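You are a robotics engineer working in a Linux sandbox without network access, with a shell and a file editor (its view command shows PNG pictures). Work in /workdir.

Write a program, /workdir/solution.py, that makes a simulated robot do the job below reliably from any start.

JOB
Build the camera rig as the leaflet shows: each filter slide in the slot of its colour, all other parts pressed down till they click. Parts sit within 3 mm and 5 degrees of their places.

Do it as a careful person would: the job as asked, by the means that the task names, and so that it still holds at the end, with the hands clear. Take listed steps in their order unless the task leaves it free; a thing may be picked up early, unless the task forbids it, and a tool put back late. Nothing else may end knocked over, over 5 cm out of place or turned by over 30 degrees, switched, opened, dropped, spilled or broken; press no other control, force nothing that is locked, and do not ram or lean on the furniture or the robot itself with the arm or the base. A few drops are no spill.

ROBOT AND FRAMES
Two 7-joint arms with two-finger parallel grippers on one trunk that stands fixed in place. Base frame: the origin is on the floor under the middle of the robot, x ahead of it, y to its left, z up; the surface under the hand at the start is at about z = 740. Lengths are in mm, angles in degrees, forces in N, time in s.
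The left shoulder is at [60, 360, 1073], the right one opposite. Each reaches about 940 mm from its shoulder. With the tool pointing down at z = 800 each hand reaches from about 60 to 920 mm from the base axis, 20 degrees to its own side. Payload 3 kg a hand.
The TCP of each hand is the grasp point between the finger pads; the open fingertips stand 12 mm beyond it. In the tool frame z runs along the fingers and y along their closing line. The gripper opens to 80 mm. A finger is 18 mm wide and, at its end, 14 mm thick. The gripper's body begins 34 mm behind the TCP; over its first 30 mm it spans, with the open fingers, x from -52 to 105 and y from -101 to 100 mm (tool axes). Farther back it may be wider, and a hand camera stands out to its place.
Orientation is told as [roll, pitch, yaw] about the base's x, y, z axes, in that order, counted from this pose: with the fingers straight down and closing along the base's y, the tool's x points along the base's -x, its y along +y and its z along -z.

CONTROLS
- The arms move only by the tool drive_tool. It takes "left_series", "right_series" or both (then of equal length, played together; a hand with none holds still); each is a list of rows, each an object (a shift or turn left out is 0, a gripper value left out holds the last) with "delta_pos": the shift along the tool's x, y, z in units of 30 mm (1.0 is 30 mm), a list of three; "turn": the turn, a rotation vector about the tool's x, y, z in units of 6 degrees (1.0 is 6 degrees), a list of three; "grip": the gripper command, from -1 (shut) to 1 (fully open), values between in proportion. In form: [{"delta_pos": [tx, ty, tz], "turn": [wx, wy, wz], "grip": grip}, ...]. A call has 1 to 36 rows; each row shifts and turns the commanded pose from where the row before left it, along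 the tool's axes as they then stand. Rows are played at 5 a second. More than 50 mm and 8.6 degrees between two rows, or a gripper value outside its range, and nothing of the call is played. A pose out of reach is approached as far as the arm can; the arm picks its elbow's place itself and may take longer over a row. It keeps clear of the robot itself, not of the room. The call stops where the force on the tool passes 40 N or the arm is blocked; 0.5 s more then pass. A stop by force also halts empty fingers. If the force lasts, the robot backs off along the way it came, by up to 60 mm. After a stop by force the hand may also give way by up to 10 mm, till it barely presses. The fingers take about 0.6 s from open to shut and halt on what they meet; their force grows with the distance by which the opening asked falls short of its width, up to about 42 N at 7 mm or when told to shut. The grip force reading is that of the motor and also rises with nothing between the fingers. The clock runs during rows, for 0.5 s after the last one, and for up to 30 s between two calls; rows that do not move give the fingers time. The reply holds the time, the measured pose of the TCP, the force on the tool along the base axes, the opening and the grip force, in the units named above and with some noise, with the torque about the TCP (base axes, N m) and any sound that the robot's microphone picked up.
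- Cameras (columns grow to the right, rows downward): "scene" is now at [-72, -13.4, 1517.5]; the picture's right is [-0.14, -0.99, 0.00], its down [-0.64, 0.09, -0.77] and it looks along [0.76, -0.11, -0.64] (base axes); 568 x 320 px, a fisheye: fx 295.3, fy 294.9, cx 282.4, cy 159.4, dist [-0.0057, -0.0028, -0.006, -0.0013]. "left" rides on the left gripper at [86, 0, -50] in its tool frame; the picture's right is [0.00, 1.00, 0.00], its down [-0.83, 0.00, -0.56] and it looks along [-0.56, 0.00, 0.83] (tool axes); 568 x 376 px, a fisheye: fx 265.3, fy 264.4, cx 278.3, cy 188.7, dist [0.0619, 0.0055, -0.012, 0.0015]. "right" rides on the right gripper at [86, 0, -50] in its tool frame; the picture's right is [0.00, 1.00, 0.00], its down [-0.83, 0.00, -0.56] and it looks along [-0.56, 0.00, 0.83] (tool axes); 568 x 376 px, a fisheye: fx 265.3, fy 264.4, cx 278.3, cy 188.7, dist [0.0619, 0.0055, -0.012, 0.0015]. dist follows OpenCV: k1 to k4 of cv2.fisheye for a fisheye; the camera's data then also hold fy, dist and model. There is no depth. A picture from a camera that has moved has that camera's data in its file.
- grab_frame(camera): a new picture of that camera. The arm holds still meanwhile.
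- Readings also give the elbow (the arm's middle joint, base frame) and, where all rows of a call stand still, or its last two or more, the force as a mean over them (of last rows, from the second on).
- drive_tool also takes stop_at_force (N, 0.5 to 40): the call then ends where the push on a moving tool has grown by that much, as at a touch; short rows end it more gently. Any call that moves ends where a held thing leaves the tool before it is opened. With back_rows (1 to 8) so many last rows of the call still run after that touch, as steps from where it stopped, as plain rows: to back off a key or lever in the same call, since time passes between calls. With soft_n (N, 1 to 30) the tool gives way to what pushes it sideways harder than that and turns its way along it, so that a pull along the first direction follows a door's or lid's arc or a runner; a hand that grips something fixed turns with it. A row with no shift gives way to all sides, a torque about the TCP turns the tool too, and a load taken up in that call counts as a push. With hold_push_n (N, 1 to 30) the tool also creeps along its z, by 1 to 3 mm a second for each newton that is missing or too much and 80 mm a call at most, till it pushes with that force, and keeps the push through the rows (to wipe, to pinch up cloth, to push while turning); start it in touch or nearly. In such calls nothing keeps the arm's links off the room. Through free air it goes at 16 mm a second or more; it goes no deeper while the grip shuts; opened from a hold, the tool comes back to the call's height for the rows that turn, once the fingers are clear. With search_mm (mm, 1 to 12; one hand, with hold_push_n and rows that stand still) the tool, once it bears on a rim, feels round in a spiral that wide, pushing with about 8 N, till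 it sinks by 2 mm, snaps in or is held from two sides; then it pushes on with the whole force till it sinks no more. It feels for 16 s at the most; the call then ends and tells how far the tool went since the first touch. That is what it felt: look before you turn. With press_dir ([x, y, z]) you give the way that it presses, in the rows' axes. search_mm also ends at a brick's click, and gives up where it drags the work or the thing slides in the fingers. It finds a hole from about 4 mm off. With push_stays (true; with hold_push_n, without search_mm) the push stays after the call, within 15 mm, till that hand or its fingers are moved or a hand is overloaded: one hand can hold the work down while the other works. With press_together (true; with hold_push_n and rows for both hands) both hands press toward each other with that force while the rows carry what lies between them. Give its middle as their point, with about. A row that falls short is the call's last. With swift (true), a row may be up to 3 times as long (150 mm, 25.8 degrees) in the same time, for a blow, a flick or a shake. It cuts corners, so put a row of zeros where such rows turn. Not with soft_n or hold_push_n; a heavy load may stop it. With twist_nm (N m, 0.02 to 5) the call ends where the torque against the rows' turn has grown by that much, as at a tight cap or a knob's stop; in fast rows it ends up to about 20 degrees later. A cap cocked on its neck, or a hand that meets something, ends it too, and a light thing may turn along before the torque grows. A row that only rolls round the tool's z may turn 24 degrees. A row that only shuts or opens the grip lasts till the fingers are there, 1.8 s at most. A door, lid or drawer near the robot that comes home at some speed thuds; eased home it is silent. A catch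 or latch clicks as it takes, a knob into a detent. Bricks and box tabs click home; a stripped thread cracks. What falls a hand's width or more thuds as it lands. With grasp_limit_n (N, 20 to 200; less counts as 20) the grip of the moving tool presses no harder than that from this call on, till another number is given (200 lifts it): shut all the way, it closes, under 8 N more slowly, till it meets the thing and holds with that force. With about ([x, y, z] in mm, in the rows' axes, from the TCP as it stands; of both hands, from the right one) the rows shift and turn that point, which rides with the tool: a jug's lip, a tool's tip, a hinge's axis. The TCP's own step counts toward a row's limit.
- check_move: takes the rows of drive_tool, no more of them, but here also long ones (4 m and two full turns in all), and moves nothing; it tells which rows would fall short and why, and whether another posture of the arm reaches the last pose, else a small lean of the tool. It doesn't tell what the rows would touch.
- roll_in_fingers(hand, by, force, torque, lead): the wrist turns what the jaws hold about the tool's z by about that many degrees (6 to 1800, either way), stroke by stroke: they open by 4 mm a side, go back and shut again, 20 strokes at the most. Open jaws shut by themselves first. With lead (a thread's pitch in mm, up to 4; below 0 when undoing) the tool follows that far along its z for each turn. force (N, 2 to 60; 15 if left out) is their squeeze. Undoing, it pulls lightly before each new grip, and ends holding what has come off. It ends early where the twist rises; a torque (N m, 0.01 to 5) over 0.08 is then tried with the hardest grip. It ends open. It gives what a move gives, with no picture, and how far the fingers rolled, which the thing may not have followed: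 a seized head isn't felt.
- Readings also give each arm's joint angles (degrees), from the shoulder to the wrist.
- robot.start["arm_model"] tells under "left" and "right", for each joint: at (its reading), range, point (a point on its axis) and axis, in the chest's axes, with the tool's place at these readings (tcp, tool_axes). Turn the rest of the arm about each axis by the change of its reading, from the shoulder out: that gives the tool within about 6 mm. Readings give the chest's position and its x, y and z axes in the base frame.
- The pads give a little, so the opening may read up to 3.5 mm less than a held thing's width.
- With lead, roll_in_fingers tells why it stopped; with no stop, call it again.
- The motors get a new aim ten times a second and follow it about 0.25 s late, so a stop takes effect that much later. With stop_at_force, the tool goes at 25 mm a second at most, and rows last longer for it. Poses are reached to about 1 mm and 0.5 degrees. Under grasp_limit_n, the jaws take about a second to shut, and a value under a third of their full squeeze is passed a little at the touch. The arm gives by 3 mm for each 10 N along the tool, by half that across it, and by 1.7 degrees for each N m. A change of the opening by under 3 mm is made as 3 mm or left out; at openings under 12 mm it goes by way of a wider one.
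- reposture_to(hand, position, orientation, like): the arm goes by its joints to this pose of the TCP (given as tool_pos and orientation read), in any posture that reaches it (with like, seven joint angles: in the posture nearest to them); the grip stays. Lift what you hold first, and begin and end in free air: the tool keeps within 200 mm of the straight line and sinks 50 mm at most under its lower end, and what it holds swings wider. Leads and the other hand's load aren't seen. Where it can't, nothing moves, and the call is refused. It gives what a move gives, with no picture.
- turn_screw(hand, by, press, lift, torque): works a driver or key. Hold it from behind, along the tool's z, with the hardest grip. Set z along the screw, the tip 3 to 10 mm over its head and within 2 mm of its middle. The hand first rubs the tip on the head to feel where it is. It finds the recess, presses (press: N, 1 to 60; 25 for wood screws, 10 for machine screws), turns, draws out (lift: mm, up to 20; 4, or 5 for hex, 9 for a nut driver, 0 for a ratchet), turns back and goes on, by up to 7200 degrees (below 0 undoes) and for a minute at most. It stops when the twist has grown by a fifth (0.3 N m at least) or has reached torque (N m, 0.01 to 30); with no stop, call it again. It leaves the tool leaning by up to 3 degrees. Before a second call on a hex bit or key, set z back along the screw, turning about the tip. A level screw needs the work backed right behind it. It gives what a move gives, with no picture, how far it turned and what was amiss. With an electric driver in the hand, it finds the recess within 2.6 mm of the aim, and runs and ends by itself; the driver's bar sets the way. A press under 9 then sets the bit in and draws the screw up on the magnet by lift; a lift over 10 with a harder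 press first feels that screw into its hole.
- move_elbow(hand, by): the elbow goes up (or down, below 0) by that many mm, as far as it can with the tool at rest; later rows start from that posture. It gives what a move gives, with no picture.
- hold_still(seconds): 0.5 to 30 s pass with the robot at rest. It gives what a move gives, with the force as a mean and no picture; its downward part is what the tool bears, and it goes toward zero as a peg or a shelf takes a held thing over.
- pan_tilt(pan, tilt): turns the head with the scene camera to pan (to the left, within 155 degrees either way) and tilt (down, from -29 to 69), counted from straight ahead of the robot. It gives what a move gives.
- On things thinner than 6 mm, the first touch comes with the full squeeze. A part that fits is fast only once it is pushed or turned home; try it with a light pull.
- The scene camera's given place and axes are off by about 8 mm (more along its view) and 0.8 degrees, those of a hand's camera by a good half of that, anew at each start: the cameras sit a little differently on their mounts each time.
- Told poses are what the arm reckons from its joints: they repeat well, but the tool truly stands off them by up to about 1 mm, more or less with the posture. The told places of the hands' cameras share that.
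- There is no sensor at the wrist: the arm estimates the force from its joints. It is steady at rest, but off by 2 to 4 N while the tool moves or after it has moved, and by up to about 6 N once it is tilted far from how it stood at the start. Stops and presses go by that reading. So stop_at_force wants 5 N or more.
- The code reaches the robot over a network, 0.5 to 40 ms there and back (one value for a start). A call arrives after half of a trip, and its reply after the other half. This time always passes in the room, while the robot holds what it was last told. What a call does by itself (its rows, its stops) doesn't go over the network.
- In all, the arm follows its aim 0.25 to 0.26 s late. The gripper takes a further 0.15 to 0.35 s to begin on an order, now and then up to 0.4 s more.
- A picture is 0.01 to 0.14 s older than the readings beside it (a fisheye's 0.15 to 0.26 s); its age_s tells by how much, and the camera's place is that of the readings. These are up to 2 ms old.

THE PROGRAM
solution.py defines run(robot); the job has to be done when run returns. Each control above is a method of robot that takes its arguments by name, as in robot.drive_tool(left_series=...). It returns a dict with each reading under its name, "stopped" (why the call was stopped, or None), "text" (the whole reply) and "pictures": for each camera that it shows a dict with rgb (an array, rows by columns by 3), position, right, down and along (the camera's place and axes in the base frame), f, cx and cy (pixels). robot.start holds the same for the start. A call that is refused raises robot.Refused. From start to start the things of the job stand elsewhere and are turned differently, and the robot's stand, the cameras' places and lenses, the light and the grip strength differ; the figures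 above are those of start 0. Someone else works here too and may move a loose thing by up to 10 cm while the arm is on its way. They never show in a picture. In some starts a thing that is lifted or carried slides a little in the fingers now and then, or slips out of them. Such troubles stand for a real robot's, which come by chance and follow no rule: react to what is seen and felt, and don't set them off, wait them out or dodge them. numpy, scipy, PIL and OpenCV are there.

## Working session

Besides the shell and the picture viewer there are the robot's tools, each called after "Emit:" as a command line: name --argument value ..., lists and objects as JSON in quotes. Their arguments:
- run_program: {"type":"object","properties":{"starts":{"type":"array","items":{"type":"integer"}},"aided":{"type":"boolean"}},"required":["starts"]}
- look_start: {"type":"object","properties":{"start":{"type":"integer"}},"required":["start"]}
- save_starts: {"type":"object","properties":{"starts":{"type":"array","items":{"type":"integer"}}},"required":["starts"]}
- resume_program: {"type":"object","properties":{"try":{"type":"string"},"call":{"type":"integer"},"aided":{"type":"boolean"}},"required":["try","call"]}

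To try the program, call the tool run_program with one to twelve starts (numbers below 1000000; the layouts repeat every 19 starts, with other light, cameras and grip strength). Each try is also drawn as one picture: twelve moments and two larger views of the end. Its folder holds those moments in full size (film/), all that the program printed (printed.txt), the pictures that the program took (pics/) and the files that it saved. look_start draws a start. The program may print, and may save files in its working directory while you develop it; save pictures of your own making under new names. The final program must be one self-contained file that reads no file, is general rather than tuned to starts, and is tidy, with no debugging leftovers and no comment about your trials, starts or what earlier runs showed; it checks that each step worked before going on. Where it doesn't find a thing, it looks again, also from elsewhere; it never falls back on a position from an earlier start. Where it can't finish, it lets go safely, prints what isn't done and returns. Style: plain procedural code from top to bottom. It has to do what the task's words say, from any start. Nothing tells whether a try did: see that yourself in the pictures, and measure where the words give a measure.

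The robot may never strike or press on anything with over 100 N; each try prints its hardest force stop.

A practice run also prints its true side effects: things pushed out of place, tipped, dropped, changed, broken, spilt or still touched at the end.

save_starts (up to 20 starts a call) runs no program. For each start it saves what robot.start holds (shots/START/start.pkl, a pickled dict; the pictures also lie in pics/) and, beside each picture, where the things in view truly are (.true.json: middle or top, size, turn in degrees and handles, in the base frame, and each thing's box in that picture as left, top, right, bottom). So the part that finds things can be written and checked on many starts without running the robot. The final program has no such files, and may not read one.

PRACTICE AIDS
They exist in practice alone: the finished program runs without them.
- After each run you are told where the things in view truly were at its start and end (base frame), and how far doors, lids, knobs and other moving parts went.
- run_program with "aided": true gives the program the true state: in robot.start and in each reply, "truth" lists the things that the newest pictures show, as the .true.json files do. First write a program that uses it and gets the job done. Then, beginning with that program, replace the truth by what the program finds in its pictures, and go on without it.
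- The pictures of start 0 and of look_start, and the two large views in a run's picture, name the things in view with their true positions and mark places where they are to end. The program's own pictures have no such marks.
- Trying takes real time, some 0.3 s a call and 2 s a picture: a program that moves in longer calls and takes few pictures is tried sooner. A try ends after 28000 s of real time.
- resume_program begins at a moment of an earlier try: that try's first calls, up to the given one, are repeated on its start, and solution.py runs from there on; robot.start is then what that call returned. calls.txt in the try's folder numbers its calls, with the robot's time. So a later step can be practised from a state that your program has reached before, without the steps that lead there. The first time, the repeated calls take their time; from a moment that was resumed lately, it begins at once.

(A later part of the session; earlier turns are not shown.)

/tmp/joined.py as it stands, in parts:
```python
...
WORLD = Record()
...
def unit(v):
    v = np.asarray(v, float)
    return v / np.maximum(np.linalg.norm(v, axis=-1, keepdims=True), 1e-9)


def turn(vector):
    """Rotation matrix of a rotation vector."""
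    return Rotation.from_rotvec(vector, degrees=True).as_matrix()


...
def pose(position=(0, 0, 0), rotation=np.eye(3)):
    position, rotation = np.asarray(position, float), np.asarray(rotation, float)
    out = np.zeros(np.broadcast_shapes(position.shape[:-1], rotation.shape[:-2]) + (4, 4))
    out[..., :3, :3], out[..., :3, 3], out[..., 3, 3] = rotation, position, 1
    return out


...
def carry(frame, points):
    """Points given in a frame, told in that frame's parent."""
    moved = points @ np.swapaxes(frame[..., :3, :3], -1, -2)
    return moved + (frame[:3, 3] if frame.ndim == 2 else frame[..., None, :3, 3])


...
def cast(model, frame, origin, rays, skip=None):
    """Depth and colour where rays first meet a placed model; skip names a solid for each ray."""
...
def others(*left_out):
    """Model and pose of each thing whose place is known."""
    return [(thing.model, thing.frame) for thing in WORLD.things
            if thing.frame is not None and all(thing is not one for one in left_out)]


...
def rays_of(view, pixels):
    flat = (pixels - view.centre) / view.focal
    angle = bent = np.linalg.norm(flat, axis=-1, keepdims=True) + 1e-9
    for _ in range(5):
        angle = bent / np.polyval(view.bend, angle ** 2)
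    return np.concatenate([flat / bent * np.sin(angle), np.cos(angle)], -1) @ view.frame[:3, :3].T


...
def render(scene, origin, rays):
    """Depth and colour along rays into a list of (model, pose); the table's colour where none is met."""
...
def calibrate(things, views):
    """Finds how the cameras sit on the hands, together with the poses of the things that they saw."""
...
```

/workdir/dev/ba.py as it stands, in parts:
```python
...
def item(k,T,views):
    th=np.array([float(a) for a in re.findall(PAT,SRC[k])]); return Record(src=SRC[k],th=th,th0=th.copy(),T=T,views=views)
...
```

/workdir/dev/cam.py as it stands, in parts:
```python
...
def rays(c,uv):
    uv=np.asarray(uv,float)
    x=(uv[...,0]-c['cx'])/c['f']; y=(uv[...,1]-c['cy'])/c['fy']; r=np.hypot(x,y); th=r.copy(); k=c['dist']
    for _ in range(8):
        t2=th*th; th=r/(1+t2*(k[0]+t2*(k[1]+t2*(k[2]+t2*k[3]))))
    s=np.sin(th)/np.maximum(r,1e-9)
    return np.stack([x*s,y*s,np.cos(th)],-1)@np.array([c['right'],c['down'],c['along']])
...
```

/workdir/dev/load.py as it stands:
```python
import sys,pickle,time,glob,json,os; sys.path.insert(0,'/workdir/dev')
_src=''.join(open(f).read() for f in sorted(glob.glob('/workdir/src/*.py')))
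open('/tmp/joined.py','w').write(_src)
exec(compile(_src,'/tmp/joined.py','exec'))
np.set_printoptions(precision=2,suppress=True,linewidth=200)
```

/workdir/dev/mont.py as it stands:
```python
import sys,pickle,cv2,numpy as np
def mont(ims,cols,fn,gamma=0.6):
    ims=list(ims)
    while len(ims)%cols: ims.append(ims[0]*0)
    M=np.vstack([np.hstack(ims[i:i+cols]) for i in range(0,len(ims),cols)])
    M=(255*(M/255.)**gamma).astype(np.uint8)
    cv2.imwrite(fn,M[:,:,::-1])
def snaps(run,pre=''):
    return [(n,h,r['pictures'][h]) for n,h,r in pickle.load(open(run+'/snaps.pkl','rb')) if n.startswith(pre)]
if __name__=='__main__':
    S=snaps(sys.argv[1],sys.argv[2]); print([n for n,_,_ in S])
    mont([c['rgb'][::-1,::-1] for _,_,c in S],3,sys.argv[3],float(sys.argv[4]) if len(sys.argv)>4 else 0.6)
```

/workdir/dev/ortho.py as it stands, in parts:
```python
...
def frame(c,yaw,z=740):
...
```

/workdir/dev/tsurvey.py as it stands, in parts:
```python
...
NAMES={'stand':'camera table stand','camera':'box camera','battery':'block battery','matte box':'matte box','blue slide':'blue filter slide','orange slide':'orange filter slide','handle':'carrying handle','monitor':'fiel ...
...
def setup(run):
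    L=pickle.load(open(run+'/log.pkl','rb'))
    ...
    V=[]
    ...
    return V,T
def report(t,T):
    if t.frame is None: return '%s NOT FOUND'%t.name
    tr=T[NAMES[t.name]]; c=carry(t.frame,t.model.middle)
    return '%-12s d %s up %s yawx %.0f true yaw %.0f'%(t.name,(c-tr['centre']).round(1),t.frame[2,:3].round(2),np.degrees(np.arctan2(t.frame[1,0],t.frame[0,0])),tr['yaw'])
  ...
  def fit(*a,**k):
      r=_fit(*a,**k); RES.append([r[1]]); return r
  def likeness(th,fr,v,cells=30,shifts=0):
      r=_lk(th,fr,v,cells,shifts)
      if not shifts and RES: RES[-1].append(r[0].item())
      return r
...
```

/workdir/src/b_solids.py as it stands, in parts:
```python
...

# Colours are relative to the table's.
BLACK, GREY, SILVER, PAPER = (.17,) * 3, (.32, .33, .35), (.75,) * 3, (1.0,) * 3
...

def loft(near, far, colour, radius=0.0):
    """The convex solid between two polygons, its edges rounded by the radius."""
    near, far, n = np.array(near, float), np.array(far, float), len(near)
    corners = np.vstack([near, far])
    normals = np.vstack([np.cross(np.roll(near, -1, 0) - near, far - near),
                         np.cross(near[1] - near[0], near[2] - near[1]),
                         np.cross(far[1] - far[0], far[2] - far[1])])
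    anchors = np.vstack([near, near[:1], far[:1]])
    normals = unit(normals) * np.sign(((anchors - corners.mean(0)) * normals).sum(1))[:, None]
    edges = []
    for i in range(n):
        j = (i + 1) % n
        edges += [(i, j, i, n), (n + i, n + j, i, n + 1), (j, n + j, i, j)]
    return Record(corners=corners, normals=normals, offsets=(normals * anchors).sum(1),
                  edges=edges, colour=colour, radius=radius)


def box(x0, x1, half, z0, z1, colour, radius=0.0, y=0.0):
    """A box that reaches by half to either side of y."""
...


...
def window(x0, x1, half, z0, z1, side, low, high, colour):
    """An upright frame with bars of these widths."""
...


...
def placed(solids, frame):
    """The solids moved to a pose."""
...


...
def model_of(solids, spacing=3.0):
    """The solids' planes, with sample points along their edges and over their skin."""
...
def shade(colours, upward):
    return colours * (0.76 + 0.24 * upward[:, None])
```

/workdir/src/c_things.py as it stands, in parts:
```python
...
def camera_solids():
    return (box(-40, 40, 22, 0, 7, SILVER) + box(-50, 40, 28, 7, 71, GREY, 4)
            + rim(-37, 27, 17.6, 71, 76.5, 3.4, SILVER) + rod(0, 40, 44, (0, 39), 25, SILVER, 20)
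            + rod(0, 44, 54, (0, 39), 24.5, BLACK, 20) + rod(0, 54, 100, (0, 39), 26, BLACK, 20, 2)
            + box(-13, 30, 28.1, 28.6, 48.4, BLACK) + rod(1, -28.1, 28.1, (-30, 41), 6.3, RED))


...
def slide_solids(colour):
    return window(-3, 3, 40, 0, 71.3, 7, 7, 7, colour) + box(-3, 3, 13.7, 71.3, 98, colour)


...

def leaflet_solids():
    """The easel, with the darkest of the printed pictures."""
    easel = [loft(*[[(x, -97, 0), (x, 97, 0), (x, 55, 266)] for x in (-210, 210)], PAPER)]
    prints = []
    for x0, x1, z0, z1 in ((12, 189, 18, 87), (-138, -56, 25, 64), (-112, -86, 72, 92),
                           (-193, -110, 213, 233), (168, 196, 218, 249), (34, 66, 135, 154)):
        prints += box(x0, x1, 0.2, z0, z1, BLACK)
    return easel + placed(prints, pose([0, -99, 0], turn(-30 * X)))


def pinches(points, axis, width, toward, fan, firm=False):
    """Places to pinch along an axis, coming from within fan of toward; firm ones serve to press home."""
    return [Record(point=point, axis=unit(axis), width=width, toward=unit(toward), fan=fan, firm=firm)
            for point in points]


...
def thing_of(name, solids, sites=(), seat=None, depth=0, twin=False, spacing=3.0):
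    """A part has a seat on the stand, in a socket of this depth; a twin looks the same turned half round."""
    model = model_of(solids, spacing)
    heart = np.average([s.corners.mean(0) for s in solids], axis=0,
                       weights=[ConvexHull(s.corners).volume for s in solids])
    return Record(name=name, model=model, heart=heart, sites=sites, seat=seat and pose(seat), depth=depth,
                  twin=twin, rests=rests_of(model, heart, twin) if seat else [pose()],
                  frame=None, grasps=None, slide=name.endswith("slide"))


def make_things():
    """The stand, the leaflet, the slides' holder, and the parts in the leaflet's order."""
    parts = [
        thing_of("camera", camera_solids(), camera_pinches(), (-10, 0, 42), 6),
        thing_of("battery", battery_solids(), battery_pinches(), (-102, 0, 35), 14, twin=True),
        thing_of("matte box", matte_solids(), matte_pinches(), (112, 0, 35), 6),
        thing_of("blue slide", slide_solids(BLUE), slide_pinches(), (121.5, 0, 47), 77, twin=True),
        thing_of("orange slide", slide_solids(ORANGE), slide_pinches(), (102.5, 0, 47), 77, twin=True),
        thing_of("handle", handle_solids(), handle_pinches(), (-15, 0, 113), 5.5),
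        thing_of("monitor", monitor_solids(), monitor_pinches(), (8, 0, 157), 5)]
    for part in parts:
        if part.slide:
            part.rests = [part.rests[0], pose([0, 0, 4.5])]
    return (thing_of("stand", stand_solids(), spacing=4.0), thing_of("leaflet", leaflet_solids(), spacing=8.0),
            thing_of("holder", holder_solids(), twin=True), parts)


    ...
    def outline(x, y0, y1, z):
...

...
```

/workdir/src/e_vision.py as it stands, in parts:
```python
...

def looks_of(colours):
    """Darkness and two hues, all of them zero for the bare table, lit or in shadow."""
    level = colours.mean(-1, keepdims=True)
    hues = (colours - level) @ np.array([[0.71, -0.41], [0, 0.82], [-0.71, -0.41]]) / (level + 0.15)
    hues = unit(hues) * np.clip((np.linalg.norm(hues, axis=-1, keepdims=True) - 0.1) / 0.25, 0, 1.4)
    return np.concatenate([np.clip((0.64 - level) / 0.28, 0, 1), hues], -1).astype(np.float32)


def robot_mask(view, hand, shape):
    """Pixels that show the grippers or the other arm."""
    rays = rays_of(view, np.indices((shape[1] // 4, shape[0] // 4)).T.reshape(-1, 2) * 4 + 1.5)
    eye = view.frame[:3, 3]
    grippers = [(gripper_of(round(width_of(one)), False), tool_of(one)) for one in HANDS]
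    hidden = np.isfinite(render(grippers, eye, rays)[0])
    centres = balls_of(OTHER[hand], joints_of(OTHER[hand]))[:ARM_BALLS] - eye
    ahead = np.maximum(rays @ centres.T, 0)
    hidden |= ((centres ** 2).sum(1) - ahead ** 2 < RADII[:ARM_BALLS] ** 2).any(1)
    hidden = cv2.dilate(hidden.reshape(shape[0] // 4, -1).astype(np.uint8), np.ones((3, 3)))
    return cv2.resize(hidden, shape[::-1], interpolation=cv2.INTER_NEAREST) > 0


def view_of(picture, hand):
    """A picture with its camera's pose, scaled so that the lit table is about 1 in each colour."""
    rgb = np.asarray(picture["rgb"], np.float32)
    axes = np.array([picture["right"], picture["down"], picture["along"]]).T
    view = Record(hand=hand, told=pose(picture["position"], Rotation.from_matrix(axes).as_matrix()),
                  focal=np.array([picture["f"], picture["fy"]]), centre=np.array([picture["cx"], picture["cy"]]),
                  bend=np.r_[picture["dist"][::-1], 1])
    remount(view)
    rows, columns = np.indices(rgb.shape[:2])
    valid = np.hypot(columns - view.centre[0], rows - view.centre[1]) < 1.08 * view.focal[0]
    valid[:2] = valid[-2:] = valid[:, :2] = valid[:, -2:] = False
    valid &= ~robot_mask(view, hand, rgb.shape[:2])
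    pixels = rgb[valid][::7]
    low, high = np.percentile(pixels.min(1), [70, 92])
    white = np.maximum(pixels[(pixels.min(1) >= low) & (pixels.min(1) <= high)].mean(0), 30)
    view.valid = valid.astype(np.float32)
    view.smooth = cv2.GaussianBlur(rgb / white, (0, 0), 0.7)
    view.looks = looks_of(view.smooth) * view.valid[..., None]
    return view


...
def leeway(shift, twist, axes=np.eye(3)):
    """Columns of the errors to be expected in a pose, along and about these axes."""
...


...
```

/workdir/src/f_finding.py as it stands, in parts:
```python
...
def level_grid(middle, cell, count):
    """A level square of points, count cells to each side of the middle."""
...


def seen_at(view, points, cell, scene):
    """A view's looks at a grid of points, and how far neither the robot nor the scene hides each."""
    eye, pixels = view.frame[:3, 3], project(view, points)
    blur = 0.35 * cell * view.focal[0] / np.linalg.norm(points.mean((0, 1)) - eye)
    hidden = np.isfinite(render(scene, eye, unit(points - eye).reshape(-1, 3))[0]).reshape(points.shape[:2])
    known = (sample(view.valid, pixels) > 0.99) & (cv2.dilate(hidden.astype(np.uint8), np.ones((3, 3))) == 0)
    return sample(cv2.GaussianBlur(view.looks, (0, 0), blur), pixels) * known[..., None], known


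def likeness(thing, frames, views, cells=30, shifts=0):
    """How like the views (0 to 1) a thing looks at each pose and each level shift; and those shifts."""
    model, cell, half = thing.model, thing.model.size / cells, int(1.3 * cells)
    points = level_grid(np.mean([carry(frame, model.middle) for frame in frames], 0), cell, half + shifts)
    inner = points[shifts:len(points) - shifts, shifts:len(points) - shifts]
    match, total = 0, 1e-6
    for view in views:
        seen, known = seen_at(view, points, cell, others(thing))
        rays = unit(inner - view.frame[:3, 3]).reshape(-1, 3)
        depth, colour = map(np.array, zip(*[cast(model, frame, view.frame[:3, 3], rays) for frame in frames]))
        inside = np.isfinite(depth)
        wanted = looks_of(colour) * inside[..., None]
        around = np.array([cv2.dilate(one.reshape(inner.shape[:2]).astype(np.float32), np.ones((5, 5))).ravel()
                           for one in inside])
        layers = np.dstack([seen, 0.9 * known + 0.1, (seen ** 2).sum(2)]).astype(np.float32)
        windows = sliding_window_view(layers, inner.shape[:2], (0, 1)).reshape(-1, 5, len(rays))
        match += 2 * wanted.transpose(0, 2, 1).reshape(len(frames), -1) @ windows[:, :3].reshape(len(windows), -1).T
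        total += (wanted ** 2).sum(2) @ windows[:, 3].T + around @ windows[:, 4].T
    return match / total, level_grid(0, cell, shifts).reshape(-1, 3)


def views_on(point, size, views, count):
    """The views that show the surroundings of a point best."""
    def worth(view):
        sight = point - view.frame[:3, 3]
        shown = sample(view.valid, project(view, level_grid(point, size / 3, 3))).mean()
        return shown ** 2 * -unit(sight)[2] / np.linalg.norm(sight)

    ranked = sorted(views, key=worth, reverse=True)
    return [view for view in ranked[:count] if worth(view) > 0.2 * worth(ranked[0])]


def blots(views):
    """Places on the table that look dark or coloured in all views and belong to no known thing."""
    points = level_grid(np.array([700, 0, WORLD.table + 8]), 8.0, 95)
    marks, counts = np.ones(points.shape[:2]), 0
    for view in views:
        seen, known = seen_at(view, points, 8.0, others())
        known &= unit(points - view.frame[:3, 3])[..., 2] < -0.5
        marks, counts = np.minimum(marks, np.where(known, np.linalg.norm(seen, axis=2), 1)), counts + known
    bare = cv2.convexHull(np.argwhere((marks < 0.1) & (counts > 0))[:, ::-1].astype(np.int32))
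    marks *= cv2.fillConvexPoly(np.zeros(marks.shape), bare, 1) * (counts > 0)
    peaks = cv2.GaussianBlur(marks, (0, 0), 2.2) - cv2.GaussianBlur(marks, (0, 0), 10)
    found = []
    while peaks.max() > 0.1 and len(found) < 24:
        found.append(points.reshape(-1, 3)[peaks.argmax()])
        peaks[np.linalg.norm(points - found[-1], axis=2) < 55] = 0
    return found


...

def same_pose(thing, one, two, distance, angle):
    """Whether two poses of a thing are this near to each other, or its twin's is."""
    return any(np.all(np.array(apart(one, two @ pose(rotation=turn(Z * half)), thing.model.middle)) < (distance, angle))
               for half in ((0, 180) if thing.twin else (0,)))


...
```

View /workdir/dev/a.png

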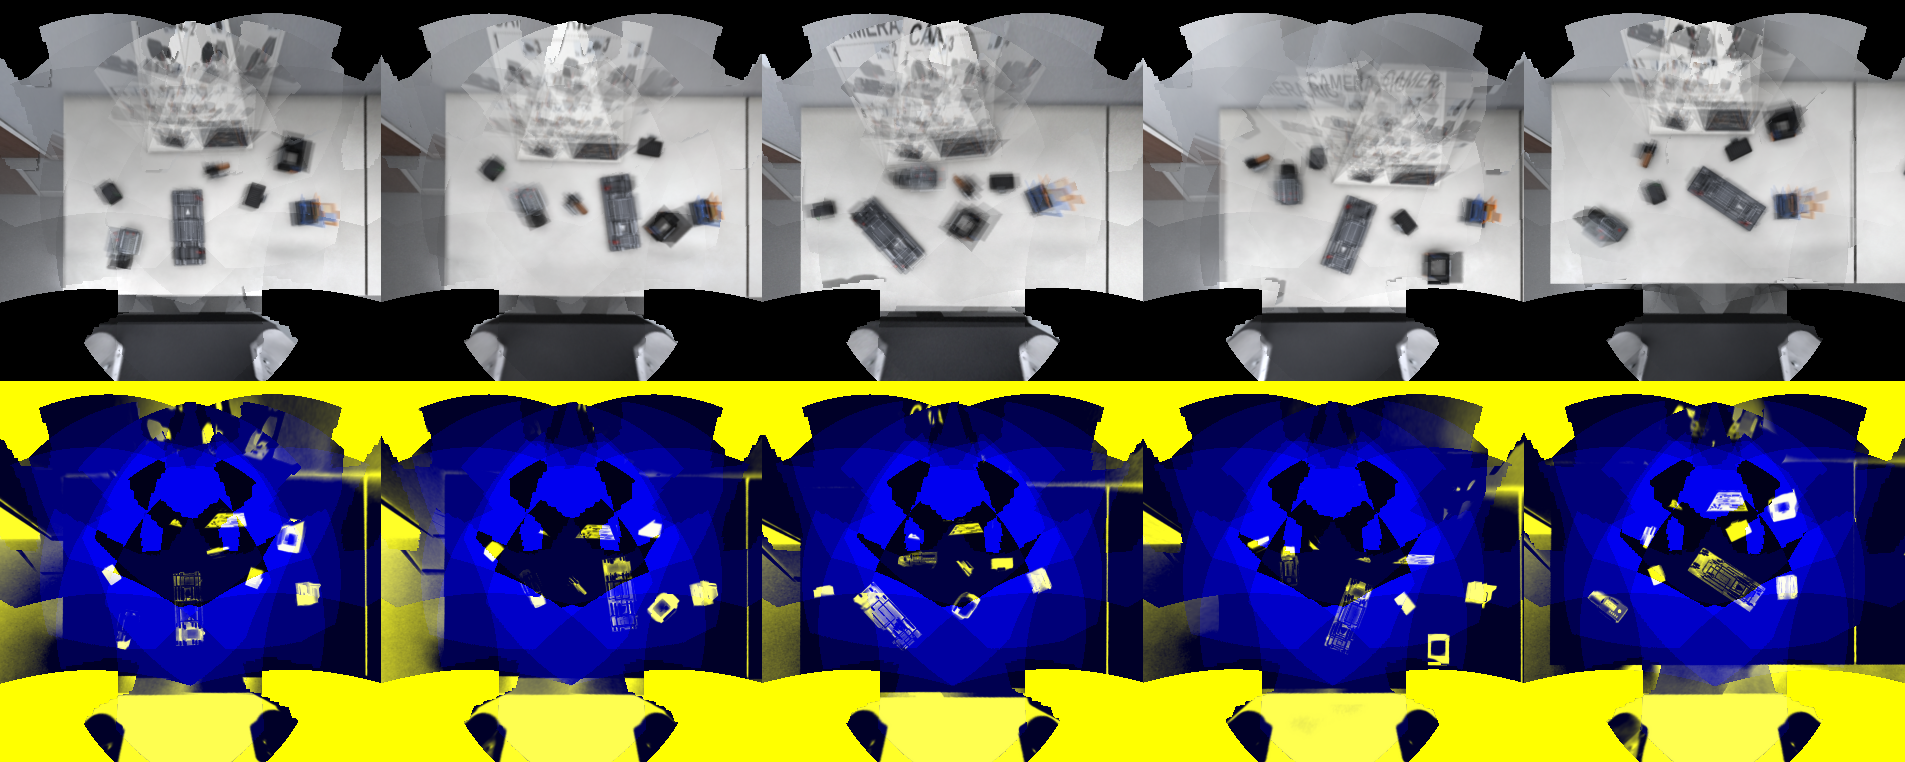

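```bash
cd /workdir && cat > dev/tcol.py <<'EOF'
exec(open('/workdir/dev/tsurvey.py').read().split("if __name__")[0])
def true_frame(t,T):
    tr=T[NAMES[t.name]]; n=t.name
    R={'camera':turn(X*90),'battery':turn(Y*90),'matte box':turn(-Y*90) if tr['tilt']>45 else np.eye(3),'handle':turn(-Y*5)@turn(X*90),'monitor':turn(X*94)}.get(n,np.eye(3))
    return pose(tr['centre'],turn(Z*tr['yaw'])@R)@pose(-t.model.middle)
if __name__=='__main__':
  import collections
  ALL=collections.defaultdict(list); TAB=[]; OUT={}
  for run in sorted(glob.glob('runs/00[89]_*')):
    V,T=setup(run)
    for t in WORLD.things: t.frame=true_frame(t,T) if NAMES[t.name] in T else None
    calibrate([t for t in WORLD.things if t.frame is not None and t.name!='leaflet'],V)
    OUT[run]=(dict(WORLD.mounts),{t.name:t.frame for t in WORLD.things})
    print(run,WORLD.mounts,' '.join('%.1f,%.1f,%.1f'%tuple(carry(t.frame,t.model.middle)-T[NAMES[t.name]]['centre']) for t in WORLD.things if t.name in('stand','camera','battery','matte box','monitor')))
    for v in V:
        px=np.indices((284,188)).T.reshape(-1,2)*2; rays=rays_of(v,px); eye=v.frame[:3,3]; obs=v.smooth[px[:,1],px[:,0]]; ok=v.valid[px[:,1],px[:,0]]>0
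        D,C=render(others(),eye,rays)
        same=(cv2.dilate(C.sum(1).reshape(188,284),np.ones((3,3)))==cv2.erode(C.sum(1).reshape(188,284),np.ones((3,3)))).ravel()
        for t in WORLD.things:
            if t.frame is None: continue
            d,c=cast(t.model,t.frame,eye,rays); m=ok&same&np.isfinite(d)&(d<=D)
            for s in set(x.colour for x in t.model.solids):
                k=c[m]/np.array(s); hit=(np.ptp(k,axis=1)<1e-4)
                for nm,lo,hi in(('up',.97,1.001),('side',.73,.79)):
                    sel=hit&(k[:,0]>lo)&(k[:,0]<hi)
                    if sel.sum()>4: ALL[t.name,s,nm].append(np.median(obs[m][sel],0))
        P=eye+rays*((740-eye[2])/rays[:,2])[:,None]; m=ok&~np.isfinite(D)&(rays[:,2]<-.5)&(P[:,0]>380)&(P[:,0]<950)&(abs(P[:,1]+100)<520)
        TAB.append(np.percentile(obs[m].mean(1),[1,3,10,50,90]))
  pickle.dump(OUT,open('dev/truefit.pkl','wb'))
  print(np.percentile(TAB,[5,50,95],axis=0))
  for k in sorted(ALL): a=np.array(ALL[k]); print(k,len(a),np.median(a,0),np.percentile(a.mean(1),[2,10,90,98]))
EOF
python3 dev/tcol.py
```

```text
runs/008_start0 {'left': array([ 4.78,  3.31, -2.18, -0.35, -0.75, -0.5 ]), 'right': array([ 1.  , -0.32, -0.6 , -0.06, -0.35, -0.04])} -0.3,1.2,0.6 -0.5,2.2,-0.3 -0.2,0.7,-1.7 -0.5,0.3,-1.5 -1.0,0.9,-0.6
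runs/008_start1 {'left': array([ 1.81, -5.91, -7.4 ,  0.15, -0.61,  0.02]), 'right': array([-2.92,  0.18,  6.33, -0.41,  0.38,  0.1 ])} -1.1,0.6,0.6 -0.6,0.9,-0.4 -1.6,0.1,-0.5 -1.3,-0.8,-1.4 -0.2,0.2,-0.7
runs/009_start10 {'left': array([-0.66,  2.55, -4.3 , -0.36, -0.15,  0.46]), 'right': array([ 1.62,  4.81, -6.42, -0.36, -0.12, -0.1 ])} -0.4,-0.1,0.5 0.5,-0.8,-0.2 -0.7,-1.6,-0.7 -0.0,-0.8,-1.4 0.2,-1.3,-0.4
runs/009_start11 {'left': array([ 1.65,  4.67, -8.74, -0.41,  0.  , -0.08]), 'right': array([-3.76,  2.28, -3.94, -0.58,  0.04, -0.29])} -0.7,0.7,1.3 -0.8,1.0,-0.2 0.3,0.7,1.1 0.3,0.3,0.4 -1.0,0.7,0.4
runs/009_start12 {'left': array([ 0.6 ,  2.64,  3.44, -0.23, -0.38, -0.05]), 'right': array([ 2.98,  1.39,  4.2 , -0.18,  0.31,  0.11])} 1.0,0.7,2.1 1.6,1.1,1.9 0.7,-0.3,1.7 1.8,-1.0,-0.6 1.4,1.6,1.7
runs/009_start13 {'left': array([-2.53, -0.01, -0.7 , -0.22,  0.07, -0.1 ]), 'right': array([ 3.28, -2.36,  1.02, -0.13, -0.34, -0.11])} -0.0,-0.9,0.4 1.2,-0.3,-1.1 0.1,-1.3,0.3 0.1,-1.0,-0.4 0.5,-0.7,-0.7
runs/009_start2 {'left': array([ 0.58,  1.7 , -6.39,  0.05,  0.14, -0.18]), 'right': array([-1.74,  0.27, -2.16, -0.07, -0.22, -0.15])} -0.2,0.2,0.1 -0.5,-1.0,-0.7 -0.6,0.0,0.1 -0.1,-0.1,-0.5 -1.1,-0.6,-0.6
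runs/009_start3 {'left': array([ 3.46,  1.11, -0.58, -0.02,  0.66, -0.13]), 'right': array([-3.14, -1.45, -5.99, -0.64,  0.05,  0.03])} -1.0,0.7,0.7 -0.6,-0.0,-0.4 -0.1,0.4,0.8 0.3,1.0,-0.4 -1.2,0.2,-0.9
runs/009_start4 {'left': array([ 2.56,  2.44, -0.57,  0.18, -0.18, -0.71]), 'right': array([ 0.54,  3.12,  1.14, -0.18, -0.21, -0.3 ])} -0.8,0.8,0.3 -0.9,1.1,-0.1 -0.2,-0.1,-0.4 0.3,0.5,-1.5 -0.2,0.2,-0.3
runs/009_start5 {'left': array([-4.61,  4.72,  7.94, -0.62, -0.05,  0.14]), 'right': array([-2.28, -3.56, -4.34,  0.47, -0.15,  0.05])} 0.5,0.3,1.0 0.5,0.3,0.8 0.7,-0.1,0.3 0.9,-0.4,-0.3 1.1,0.7,0.2
runs/009_start6 {'left': array([-0.44,  0.81, 12.62, -0.38,  0.48,  0.14]), 'right': array([ 5.23, -2.54,  2.99, -0.22,  0.28, -0.31])} 0.5,0.3,0.1 1.0,1.2,-0.1 0.5,-0.3,-0.2 1.8,-0.1,-1.2 1.2,3.6,-2.1
runs/009_start7 {'left': array([-3.42,  2.63,  5.24, -0.42,  0.03,  0.29]), 'right': array([  0.01,  -0.84, -10.47,   0.02,  -0.22,   0.26])} -0.7,1.0,0.4 -1.1,0.5,-0.4 -0.5,0.8,-0.2 -0.6,0.6,-1.1 -0.5,0.5,-0.7
runs/009_start8 {'left': array([-0.82, -0.71,  2.04, -0.01, -0.02,  0.06]), 'right': array([-0.3 , -3.41,  6.45, -0.32,  0.15,  0.43])} 0.3,0.1,0.9 0.0,-0.0,-0.2 1.2,-0.1,-0.0 1.2,-0.4,-0.9 0.9,0.2,-0.1
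runs/009_start9 {'left': array([-1.79,  0.66,  1.95,  0.15, -0.01, -0.39]), 'right': array([-4.82,  6.56, -7.91, -0.35,  0.2 , -0.13])} 0.2,-0.3,0.9 0.3,-0.6,0.2 0.1,-0.1,0.7 0.3,-0.7,-0.4 -0.3,-0.6,-0.1
[[0.39 0.58 0.7  0.86 1.01]
 [0.57 0.68 0.79 0.94 1.04]
 [0.66 0.76 0.86 0.98 1.13]]
('battery', (0.15, 0.5, 0.24), 'side') 1 [0.29 0.45 0.33] [0.36 0.36 0.36 0.36]
('battery', (0.17, 0.17, 0.17), 'side') 135 [0.17 0.17 0.17] [0.1  0.12 0.25 0.33]
('battery', (0.17, 0.17, 0.17), 'up') 144 [0.24 0.24 0.27] [0.18 0.21 0.32 0.36]
('blue slide', (0.15, 0.32, 0.7), 'side') 62 [0.23 0.39 0.75] [0.34 0.39 0.52 0.53]
('blue slide', (0.15, 0.32, 0.7), 'up') 7 [0.39 0.59 1.06] [0.5  0.55 0.86 0.88]
('camera', (0.17, 0.17, 0.17), 'side') 26 [0.31 0.31 0.3 ] [0.18 0.24 0.43 0.47]
('camera', (0.17, 0.17, 0.17), 'up') 89 [0.32 0.35 0.36] [0.26 0.29 0.42 0.49]
('camera', (0.32, 0.33, 0.35), 'side') 75 [0.28 0.29 0.3 ] [0.19 0.22 0.36 0.39]
('camera', (0.32, 0.33, 0.35), 'up') 129 [0.53 0.56 0.61] [0.45 0.49 0.66 0.7 ]
('camera', (0.75, 0.15, 0.14), 'up') 3 [0.89 0.26 0.25] [0.38 0.4  0.47 0.48]
('camera', (0.75, 0.75, 0.75), 'side') 63 [0.61 0.62 0.63] [0.51 0.55 0.68 0.73]
('camera', (0.75, 0.75, 0.75), 'up') 12 [0.76 0.79 0.85] [0.5  0.54 1.23 1.33]
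('handle', (0.17, 0.17, 0.17), 'side') 81 [0.11 0.11 0.1 ] [0.05 0.07 0.14 0.2 ]
('handle', (0.17, 0.17, 0.17), 'up') 121 [0.17 0.17 0.18] [0.11 0.14 0.28 0.39]
('handle', (0.58, 0.33, 0.2), 'side') 78 [0.33 0.24 0.18] [0.19 0.21 0.29 0.31]
('handle', (0.58, 0.33, 0.2), 'up') 116 [0.66 0.45 0.33] [0.36 0.42 0.58 0.63]
('handle', (0.75, 0.75, 0.75), 'side') 72 [0.51 0.52 0.52] [0.31 0.34 0.63 0.67]
('handle', (0.75, 0.75, 0.75), 'up') 4 [0.93 0.97 1.04] [0.91 0.91 1.05 1.05]
('holder', (0.32, 0.33, 0.35), 'side') 68 [0.23 0.24 0.27] [0.17 0.2  0.29 0.31]
('holder', (0.32, 0.33, 0.35), 'up') 49 [0.33 0.35 0.41] [0.27 0.29 0.42 0.44]
('leaflet', (1.0, 1.0, 1.0), 'side') 66 [0.53 0.53 0.53] [0.29 0.35 0.69 0.74]
('matte box', (0.15, 0.32, 0.7), 'side') 16 [0.23 0.34 0.61] [0.34 0.35 0.43 0.46]
('matte box', (0.17, 0.17, 0.17), 'side') 105 [0.13 0.13 0.13] [0.05 0.09 0.18 0.22]
('matte box', (0.17, 0.17, 0.17), 'up') 77 [0.23 0.23 0.25] [0.15 0.18 0.32 0.35]
('matte box', (0.75, 0.75, 0.75), 'side') 30 [0.56 0.58 0.59] [0.45 0.49 0.66 0.71]
('matte box', (0.75, 0.75, 0.75), 'up') 1 [1.14 1.15 1.2 ] [1.16 1.16 1.16 1.16]
('matte box', (0.85, 0.42, 0.15), 'side') 14 [0.53 0.3  0.15] [0.26 0.27 0.43 0.46]
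('monitor', (0.17, 0.17, 0.17), 'side') 64 [0.12 0.12 0.12] [0.08 0.09 0.15 0.19]
('monitor', (0.17, 0.17, 0.17), 'up') 159 [0.19 0.19 0.2 ] [0.15 0.17 0.24 0.37]
('monitor', (0.75, 0.75, 0.75), 'side') 27 [0.57 0.59 0.6 ] [0.51 0.53 0.68 0.72]
('orange slide', (0.85, 0.42, 0.15), 'side') 48 [0.73 0.4  0.17] [0.35 0.39 0.49 0.53]
('orange slide', (0.85, 0.42, 0.15), 'up') 3 [1.11 0.7  0.46] [0.61 0.63 0.83 0.85]
('stand', (0.17, 0.17, 0.17), 'side') 80 [0.03 0.03 0.04] [0.02 0.02 0.06 0.09]
('stand', (0.32, 0.33, 0.35), 'side') 163 [0.17 0.17 0.19] [0.08 0.09 0.27 0.31]
('stand', (0.32, 0.33, 0.35), 'up') 194 [0.42 0.43 0.47] [0.34 0.37 0.54 0.59]
```

```bash
cd /workdir && python3 -c "
import sys; sys.path.insert(0,'dev')
from mont import *
S=snaps('runs/006_start3','slot')
mont([cv2.resize(c['rgb'][60:300,140:420][::-1,::-1],None,fx=1.4,fy=1.4,interpolation=cv2.INTER_CUBIC) for _,_,c in S[:8]],4,'dev/a.png',1)
"
```

```text
(no output)
```

View /workdir/dev/a.png

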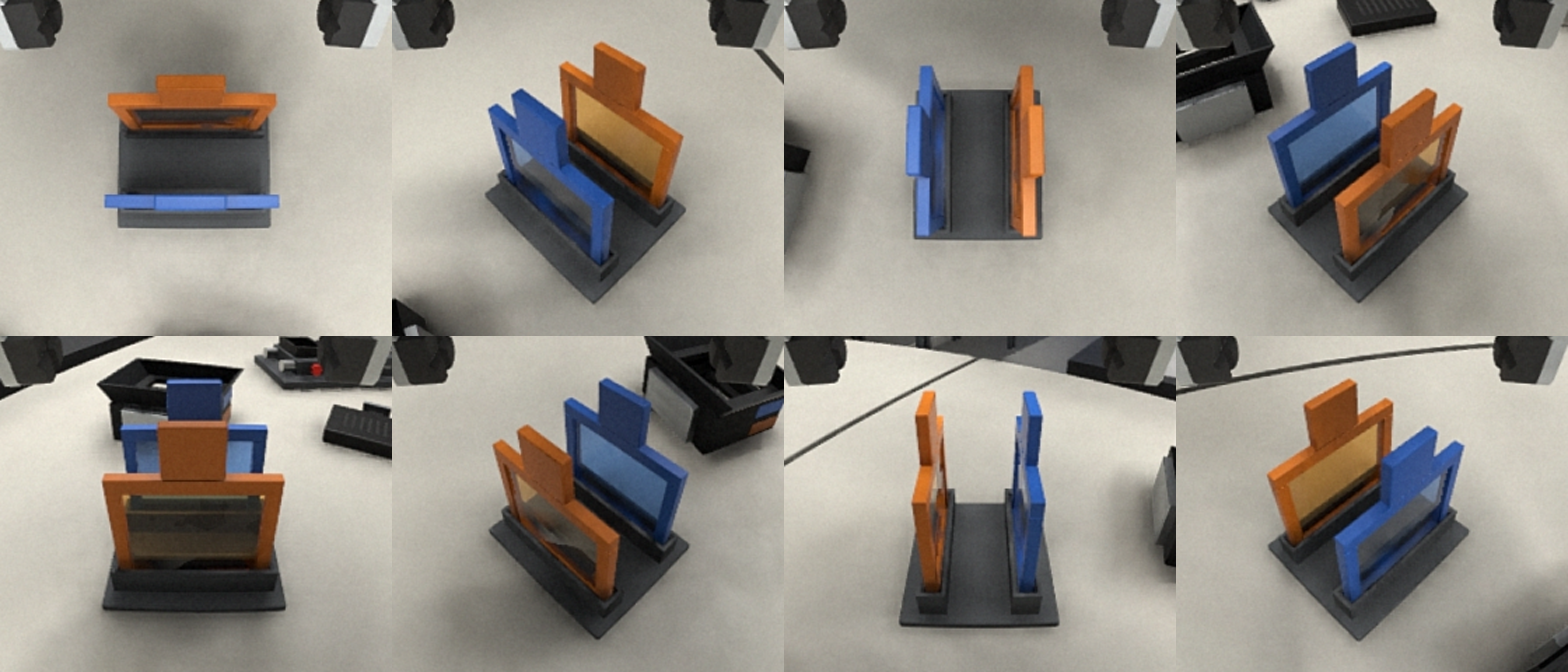

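```bash
cd /workdir && python3 - <<'EOF'
import re
def sub(f,a,b,n=1):
    s=open(f).read(); assert a in s,(f,a); open(f,'w').write(s.replace(a,b) if n==0 else s.replace(a,b,n))
def between(f,a,b,new):
    s=open(f).read(); i=s.index(a); j=s.index(b,i) if b else len(s); open(f,'w').write(s[:i]+new+s[j:])
open('dev/ed.py','w').write('''def sub(f,a,b,n=1):
    f='/workdir/src/'+f; s=open(f).read(); assert a in s,(f,a); open(f,'w').write(s.replace(a,b) if n==0 else s.replace(a,b,n))
def between(f,a,b,new):
    f='/workdir/src/'+f; s=open(f).read(); i=s.index(a); j=s.index(b,i+1) if b else len(s); open(f,'w').write(s[:i]+new+s[j:])
''')
exec(open('dev/ed.py').read())
between('b_solids.py','# Colours are','def loft','''# Colours of upturned faces, relative to the table's.
BLACK, GREY, LIGHT_GREY = (.22, .22, .23), (.4, .41, .45), (.53, .56, .6)
SILVER, PAPER, WOOD = (1.05, 1.07, 1.1), (1.0, 1.0, 1.0), (.66, .45, .32)
RED, GREEN, ORANGE, BLUE, NAVY = (.9, .26, .25), (.35, .85, .45), (1.2, .68, .32), (.4, .65, 1.2), (.18, .24, .36)


''')
sub('b_solids.py','colours * (0.76 + 0.24 * upward[:, None])','colours * np.maximum(0.56 + 0.44 * upward[:, None], 0.4)')
sub('c_things.py','box(-50, 40, 28, 7, 71, GREY, 4)','box(-50, 40, 28, 7, 71, LIGHT_GREY, 4)')
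sub('c_things.py','window(-3, 3, 40, 0, 71.3, 7, 7, 7, colour)','box(-3, 3, 40, 0, 71.3, colour)')
between('c_things.py','def leaflet_solids','def pinches','''def leaflet_solids():
    """The two large dark pictures at the leaflet's foot, by which it is known."""
    prints = box(12, 189, 0.2, 18, 87, GREY) + box(-138, -56, 0.2, 25, 64, GREY)
    return placed(prints, pose([0, -100, 0], turn(-30 * X)))


def easel_solids():
    return [loft(*[[(x, -100, 0), (x, 100, 0), (x, 57, 270)] for x in (-212, 212)], PAPER)]


''')
sub('c_things.py','''frame=None, grasps=None, slide=name.endswith("slide"))''','''frame=None, grasps=None, slide=name.endswith("slide"), telling=np.ones(4, np.float32))''')
sub('c_things.py','''pose([0, 0, 4.5])]
''','''pose([0, 0, 4.5])]
            part.telling = np.float32([0, 1, 0, 0] if "orange" in part.name else [0, 0, 1, 0])
''')
sub('c_things.py','thing_of("leaflet", leaflet_solids(), spacing=8.0)','thing_of("leaflet", leaflet_solids())')
between('e_vision.py','def looks_of','def robot_mask','''def looks_of(colours):
    """How dark, orange, blue and green colours are; all about zero for the bare table."""
    level = colours.mean(-1, keepdims=True)
    hues = colours @ np.array([[0.71, -0.71, -0.41], [0, 0, 0.82], [-0.71, 0.71, -0.41]]) / (level + 0.15)
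    return np.concatenate([np.clip((0.78 - level) / 0.42, 0, 1), np.clip((hues - 0.1) / 0.25, 0, 1.4)],
                          -1).astype(np.float32)


def lighting(rgb, valid):
    """The colour that the lit table has across a picture: a smooth fit to its bright pixels."""
    down, right = np.indices(valid.shape) / 250 - np.reshape(valid.shape, (2, 1, 1)) / 500
    terms = np.dstack([np.ones(valid.shape), down, right, down ** 2, down * right, right ** 2])
    pixels, basis = rgb[valid][::11], terms[valid][::11]
    level = np.log(pixels.min(1) + 1)
    weights = np.r_[np.percentile(level, 82), np.zeros(5)]
    for _ in range(3):
        lit = np.abs(level - basis @ weights - 0.02) < 0.15
        weights = np.linalg.solve(basis[lit].T @ basis[lit] + np.diag([1e-3] + [40] * 5), basis[lit].T @ level[lit])
    return (np.exp(terms @ weights)[..., None] * np.median(pixels[lit] / np.exp(basis[lit] @ weights)[:, None], 0))


''')
between('e_vision.py','    pixels = rgb[valid][::7]','    view.valid = valid','')
sub('e_vision.py','cv2.GaussianBlur(rgb / white, (0, 0), 0.7)','cv2.GaussianBlur(np.float32(rgb / np.maximum(lighting(rgb, valid), 20)), (0, 0), 0.7)')
between('f_finding.py','def likeness','def views_on','''def likeness(thing, frames, views, cells=30, shifts=0):
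    """How like the views (0 to 1) a thing looks at each pose and each level shift; and those shifts."""
    model, cell, half = thing.model, thing.model.size / cells, int(1.4 * cells)
    points = level_grid(np.mean([carry(frame, model.middle) for frame in frames], 0), cell, half + shifts)
    inner = points[shifts:len(points) - shifts, shifts:len(points) - shifts]
    match, total, margin = 0, 1e-6, np.ones((cells // 4 * 2 + 1,) * 2)
    for view in views:
        seen, known = seen_at(view, points, cell, others(thing))
        seen, rays = seen * thing.telling, unit(inner - view.frame[:3, 3]).reshape(-1, 3)
        depth, colour = map(np.array, zip(*[cast(model, frame, view.frame[:3, 3], rays) for frame in frames]))
        inside = np.isfinite(depth).astype(np.float32)
        wanted = looks_of(colour) * thing.telling * inside[..., None]
        around = np.array([cv2.dilate(one.reshape(inner.shape[:2]), margin).ravel() for one in inside])
        layers = np.dstack([seen, 0.9 * known + 0.1, (seen ** 2).sum(2)]).astype(np.float32)
        windows = sliding_window_view(layers, inner.shape[:2], (0, 1)).reshape(-1, 6, len(rays))
        match += 2 * wanted.transpose(0, 2, 1).reshape(len(frames), -1) @ windows[:, :4].reshape(len(windows), -1).T
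        total += (wanted ** 2).sum(2) @ windows[:, 4].T + around @ windows[:, 5].T
    return match / total, level_grid(0, cell, shifts).reshape(-1, 3)


''')
between('f_finding.py','def blots','def same_pose','''def table_map(views):
    """A grid of points over the table, the mean looks of each, and whether any view shows it."""
    points = level_grid(np.array([700, 0, WORLD.table + 8]), 8.0, 95)
    marks, counts = 0, 0
    for view in views:
        seen, known = seen_at(view, points, 8.0, others())
        known &= unit(points - view.frame[:3, 3])[..., 2] < -0.5
        marks, counts = marks + np.linalg.norm(seen, axis=2) * known, counts + known
    return points, marks / np.maximum(counts, 1), counts > 0


def outline_table(views):
    """Notes the table's outline: the hull of the largest bright patch."""
    points, marks, shown = table_map(views)
    labels = cv2.connectedComponents(cv2.erode(np.uint8(shown & (marks < 0.03)), np.ones((3, 3))))[1]
    WORLD.outline = ConvexHull(points[labels == np.bincount(labels[labels > 0]).argmax()][:, :2]).equations


def inland(points):
    """How far points lie within the table's outline."""
    return -(points[..., :2] @ WORLD.outline[:, :2].T + WORLD.outline[:, 2]).max(-1)


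def blots(views):
    """Places on the table that look dark or coloured and belong to no known thing."""
    points, marks, _ = table_map(views)
    marks *= inland(points) > 0
    peaks = cv2.GaussianBlur(marks, (0, 0), 2.2) - cv2.GaussianBlur(marks, (0, 0), 10)
    found = []
    while peaks.max() > 0.12 and len(found) < 24:
        found.append(points.reshape(-1, 3)[peaks.argmax()])
        peaks[np.linalg.norm(points - found[-1], axis=2) < 60] = 0
    return found


def guesses_at(thing, views, place, count, step):
    """Likeness and pose for each way of resting near a place, by the views that show it best."""
    shown = views_on(place, thing.model.size, views, count)
    frames = [pose([*place[:2], WORLD.table], turn(Z * yaw)) @ rest
              for rest in thing.rests for yaw in range(0, 360, step)]
    if not shown:
        return [(0, frames[0])]
    scores, shifts = likeness(thing, frames, shown, 12, 12)
    return [(score.max(), pose(shifts[score.argmax()]) @ frame) for score, frame in zip(scores, frames)]


def find(thing, views, places):
    """Looks for a thing resting near any of these places and, if it is there, notes its pose."""
    if len(places) > 3:
        places = sorted(places, key=lambda place: -max(score for score, _ in guesses_at(thing, views, place, 2, 40)))
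    guesses = sorted((guess for place in places[:3] for guess in guesses_at(thing, views, place, 3, 12)),
                     key=lambda guess: -guess[0])
    tried, results, cell = [], [], thing.model.size / 12
    for score, frame in guesses:
        if len(tried) == 6 or score < max(guesses[0][0] - 0.12, 0.35):
            break
        if not any(same_pose(thing, frame, earlier, 3 * cell, 26) for earlier in tried):
            tried.append(frame)
            shown = views_on(carry(frame, thing.model.middle), thing.model.size, views, 4)
            frame, support = fit(thing, frame, shown, leeway([0.6 * cell, 0.6 * cell, 3], [1.5, 1.5, 5]))
            results.append((likeness(thing, [frame], shown)[0].item() + 0.25 * support, frame))
    score, frame = max(results, key=lambda result: result[0], default=(0, None))
    if score > 0.7:
        thing.frame = frame
    return score > 0.7


''')
sub('f_finding.py','''def seen_at(view, points, cell, scene):''','''def seen_at(view, points, cell, scene):''')
s=open('dev/tsurvey.py').read()
s=s.replace("    for t in WORLD.things:\n        t0=time.time(); B=blots(V[:8]); t1=time.time(); RES.clear(); find(t,V[:8],B)\n",
"    outline_table(V[:8])\n    for t in WORLD.things:\n        t0=time.time(); B=blots(V[:8]); t1=time.time(); RES.clear(); find(t,V[:8],B)\n        if t.name=='leaflet': t.model=model_of(easel_solids(),6)\n")
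s=s.replace("if t.frame is None: return '%s NOT FOUND'%t.name","if t.frame is None: return '%s NOT FOUND'%t.name\n    if NAMES[t.name] not in T: return '%s %s'%(t.name,t.frame[:3,3])")
open('dev/tsurvey.py','w').write(s)
EOF
python3 dev/tsurvey.py runs/008_start0 runs/009_start6
```

```text
== runs/008_start0 14 1.6
24 0.1 2.8 stand        d [-0.1  5.5 -4.2] up [ 0.01 -0.01  1.  ] yawx 2 true yaw 3 0.91/0.37 0.88/0.25
24 0.1 1.1 leaflet      d [-2.2  1.8 -1. ] up [-0.01  0.01  1.  ] yawx -88 true yaw -88 0.91/0.55
20 0.2 1.1 blue slide NOT FOUND 0.63/0.21
20 0.2 1.1 orange slide NOT FOUND 0.53/0.41 0.48/0.16 0.48/0.21
20 0.2 6.6 camera       d [-0.8  4.7 -0.5] up [0.01 1.   0.01] yawx 167 true yaw 168 0.87/0.38 0.84/0.33 0.76/0.22
17 0.3 9.4 matte box    d [-0.3  2.5 -3.3] up [ 1.    0.01 -0.  ] yawx -14 true yaw 79 0.90/0.35 0.87/0.33 0.80/0.22 0.80/0.20 0.78/0.21 0.80/0.11
12 0.2 1.7 holder       d [ 69.3 207.9  -2.6] up [-0.01 -0.    1.  ] yawx 71 true yaw -83 0.86/0.14 0.84/0.09 0.84/0.08 0.79/0.07 0.78/0.07 0.76/0.06
11 0.2 2.1 monitor      d [  9.  591.4   0.4] up [-0.02  1.   -0.06] yawx 36 true yaw 161 0.87/0.24 0.88/0.21 0.80/0.01 0.79/0.01 0.79/0.01 0.78/0.01
10 0.2 2.1 handle       d [-1.7  1.6 -0.6] up [ 0.09  1.   -0.01] yawx 106 true yaw 106 0.87/0.50 0.78/0.17
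8 0.2 1.4 battery      d [ 350.2 -596.    16.5] up [-0. -0. -1.] yawx -144 true yaw -146 0.79/0.00 0.79/0.00 0.79/0.01 0.78/0.01 0.77/0.00 0.79/0.01
{'left': array([ 4.77,  3.42, -2.45, -0.34, -0.77, -0.49]), 'right': array([ 1.04, -0.17, -0.71, -0.04, -0.34, -0.06])} 3.2983787059783936
     stand        d [-0.4  1.2  0.6] up [0. 0. 1.] yawx 3 true yaw 3
     leaflet      d [-2.2  1.8 -1. ] up [-0.01  0.01  1.  ] yawx -88 true yaw -88
     blue slide NOT FOUND
     orange slide NOT FOUND
     camera       d [-0.6  2.1 -0.1] up [0.   1.   0.02] yawx 168 true yaw 168
     matte box    d [-0.4  0.7 -1.5] up [1.   0.   0.01] yawx 69 true yaw 79
     holder       d [ 70.7 204.2  -1. ] up [-0.05  0.11  0.99] yawx 70 true yaw -83
     monitor      d [ 12.2 592.2   1.7] up [ 0.09  0.99 -0.05] yawx 36 true yaw 161
     handle       d [-0.9  0.1 -0.8] up [0.1  1.   0.01] yawx 106 true yaw 106
     battery      d [ 363.7 -586.1    3.2] up [-0.02  0.02 -1.  ] yawx -147 true yaw -146
== runs/009_start6 14 1.3
24 0.1 3.2 stand        d [ 3.  -1.3 -2.2] up [0.01 0.02 1.  ] yawx -137 true yaw -137 0.88/0.26 0.82/0.21
24 0.2 1.3 leaflet      d [ 2.3 -6.6  5.3] up [0.01 0.02 1.  ] yawx -85 true yaw -85 0.82/0.36
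24 0.2 1.5 blue slide NOT FOUND 0.52/0.27 0.62/0.14
24 0.2 1.6 orange slide NOT FOUND 0.59/0.22 0.53/0.11 0.44/0.06
24 0.2 8.4 camera       d [ 290.7 -327.5   47.2] up [ 1. -0.  0.] yawx -161 true yaw 92 0.74/0.01 0.73/0.01 0.72/0.01 0.74/0.01 0.72/0.02 0.71/0.01
24 0.2 11.9 matte box    d [ 6.1 -4.3  3.5] up [ 1.    0.01 -0.05] yawx -111 true yaw 56 0.83/0.17 0.83/0.17 0.80/0.19 0.79/0.16 0.80/0.10 0.79/0.09
24 0.3 2.7 holder       d [ 69.9 141.2  -0.1] up [ 0.02 -0.    1.  ] yawx 1 true yaw -66 0.84/0.16 0.79/0.07 0.81/0.08 0.73/0.12 0.75/0.06 0.73/0.07
24 0.3 3.7 monitor      d [-108.   706.6   -0.2] up [ 0.    1.   -0.08] yawx 98 true yaw 92 0.85/0.18 0.85/0.15 0.79/0.09 0.80/0.11 0.80/0.12 0.80/0.13
23 0.3 3.4 handle       d [ 3.9 -6.8  5.1] up [0.09 1.   0.  ] yawx -139 true yaw -139 0.78/0.33 0.71/0.15 0.68/0.03
24 0.3 2.6 battery      d [ 112.  -316.8    1.4] up [-1.   -0.01 -0.  ] yawx -8 true yaw 101 0.75/0.15 0.75/0.16 0.79/0.12 0.79/0.17 0.74/0.11 0.77/0.12
{'left': array([-1.12,  0.95, 12.17, -0.27,  0.59,  0.14]), 'right': array([ 5.04, -2.78,  3.58, -0.21,  0.28, -0.29])} 3.6331498622894287
     stand        d [ 0.8  0.6 -1. ] up [-0. -0.  1.] yawx -137 true yaw -137
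     leaflet      d [ 2.3 -6.6  5.3] up [0.01 0.02 1.  ] yawx -85 true yaw -85
     blue slide NOT FOUND
     orange slide NOT FOUND
     camera       d [ 295.7 -315.1   32. ] up [ 1.   -0.05  0.  ] yawx -145 true yaw 92
     matte box    d [ 0.8 -0.2 -0.9] up [ 1.  0. -0.] yawx -52 true yaw 56
     holder       d [ 68.2 146.1  -3.8] up [-0.19  0.07  0.98] yawx 4 true yaw -66
     monitor      d [-109.2  704.2    5. ] up [0.06 1.   0.08] yawx 94 true yaw 92
     handle       d [ 1.6 -0.1 -1.3] up [ 0.11  0.99 -0.02] yawx -139 true yaw -139
     battery      d [ 119.3 -318.2    5.1] up [-0.99 -0.14 -0.02] yawx -7 true yaw 101
```

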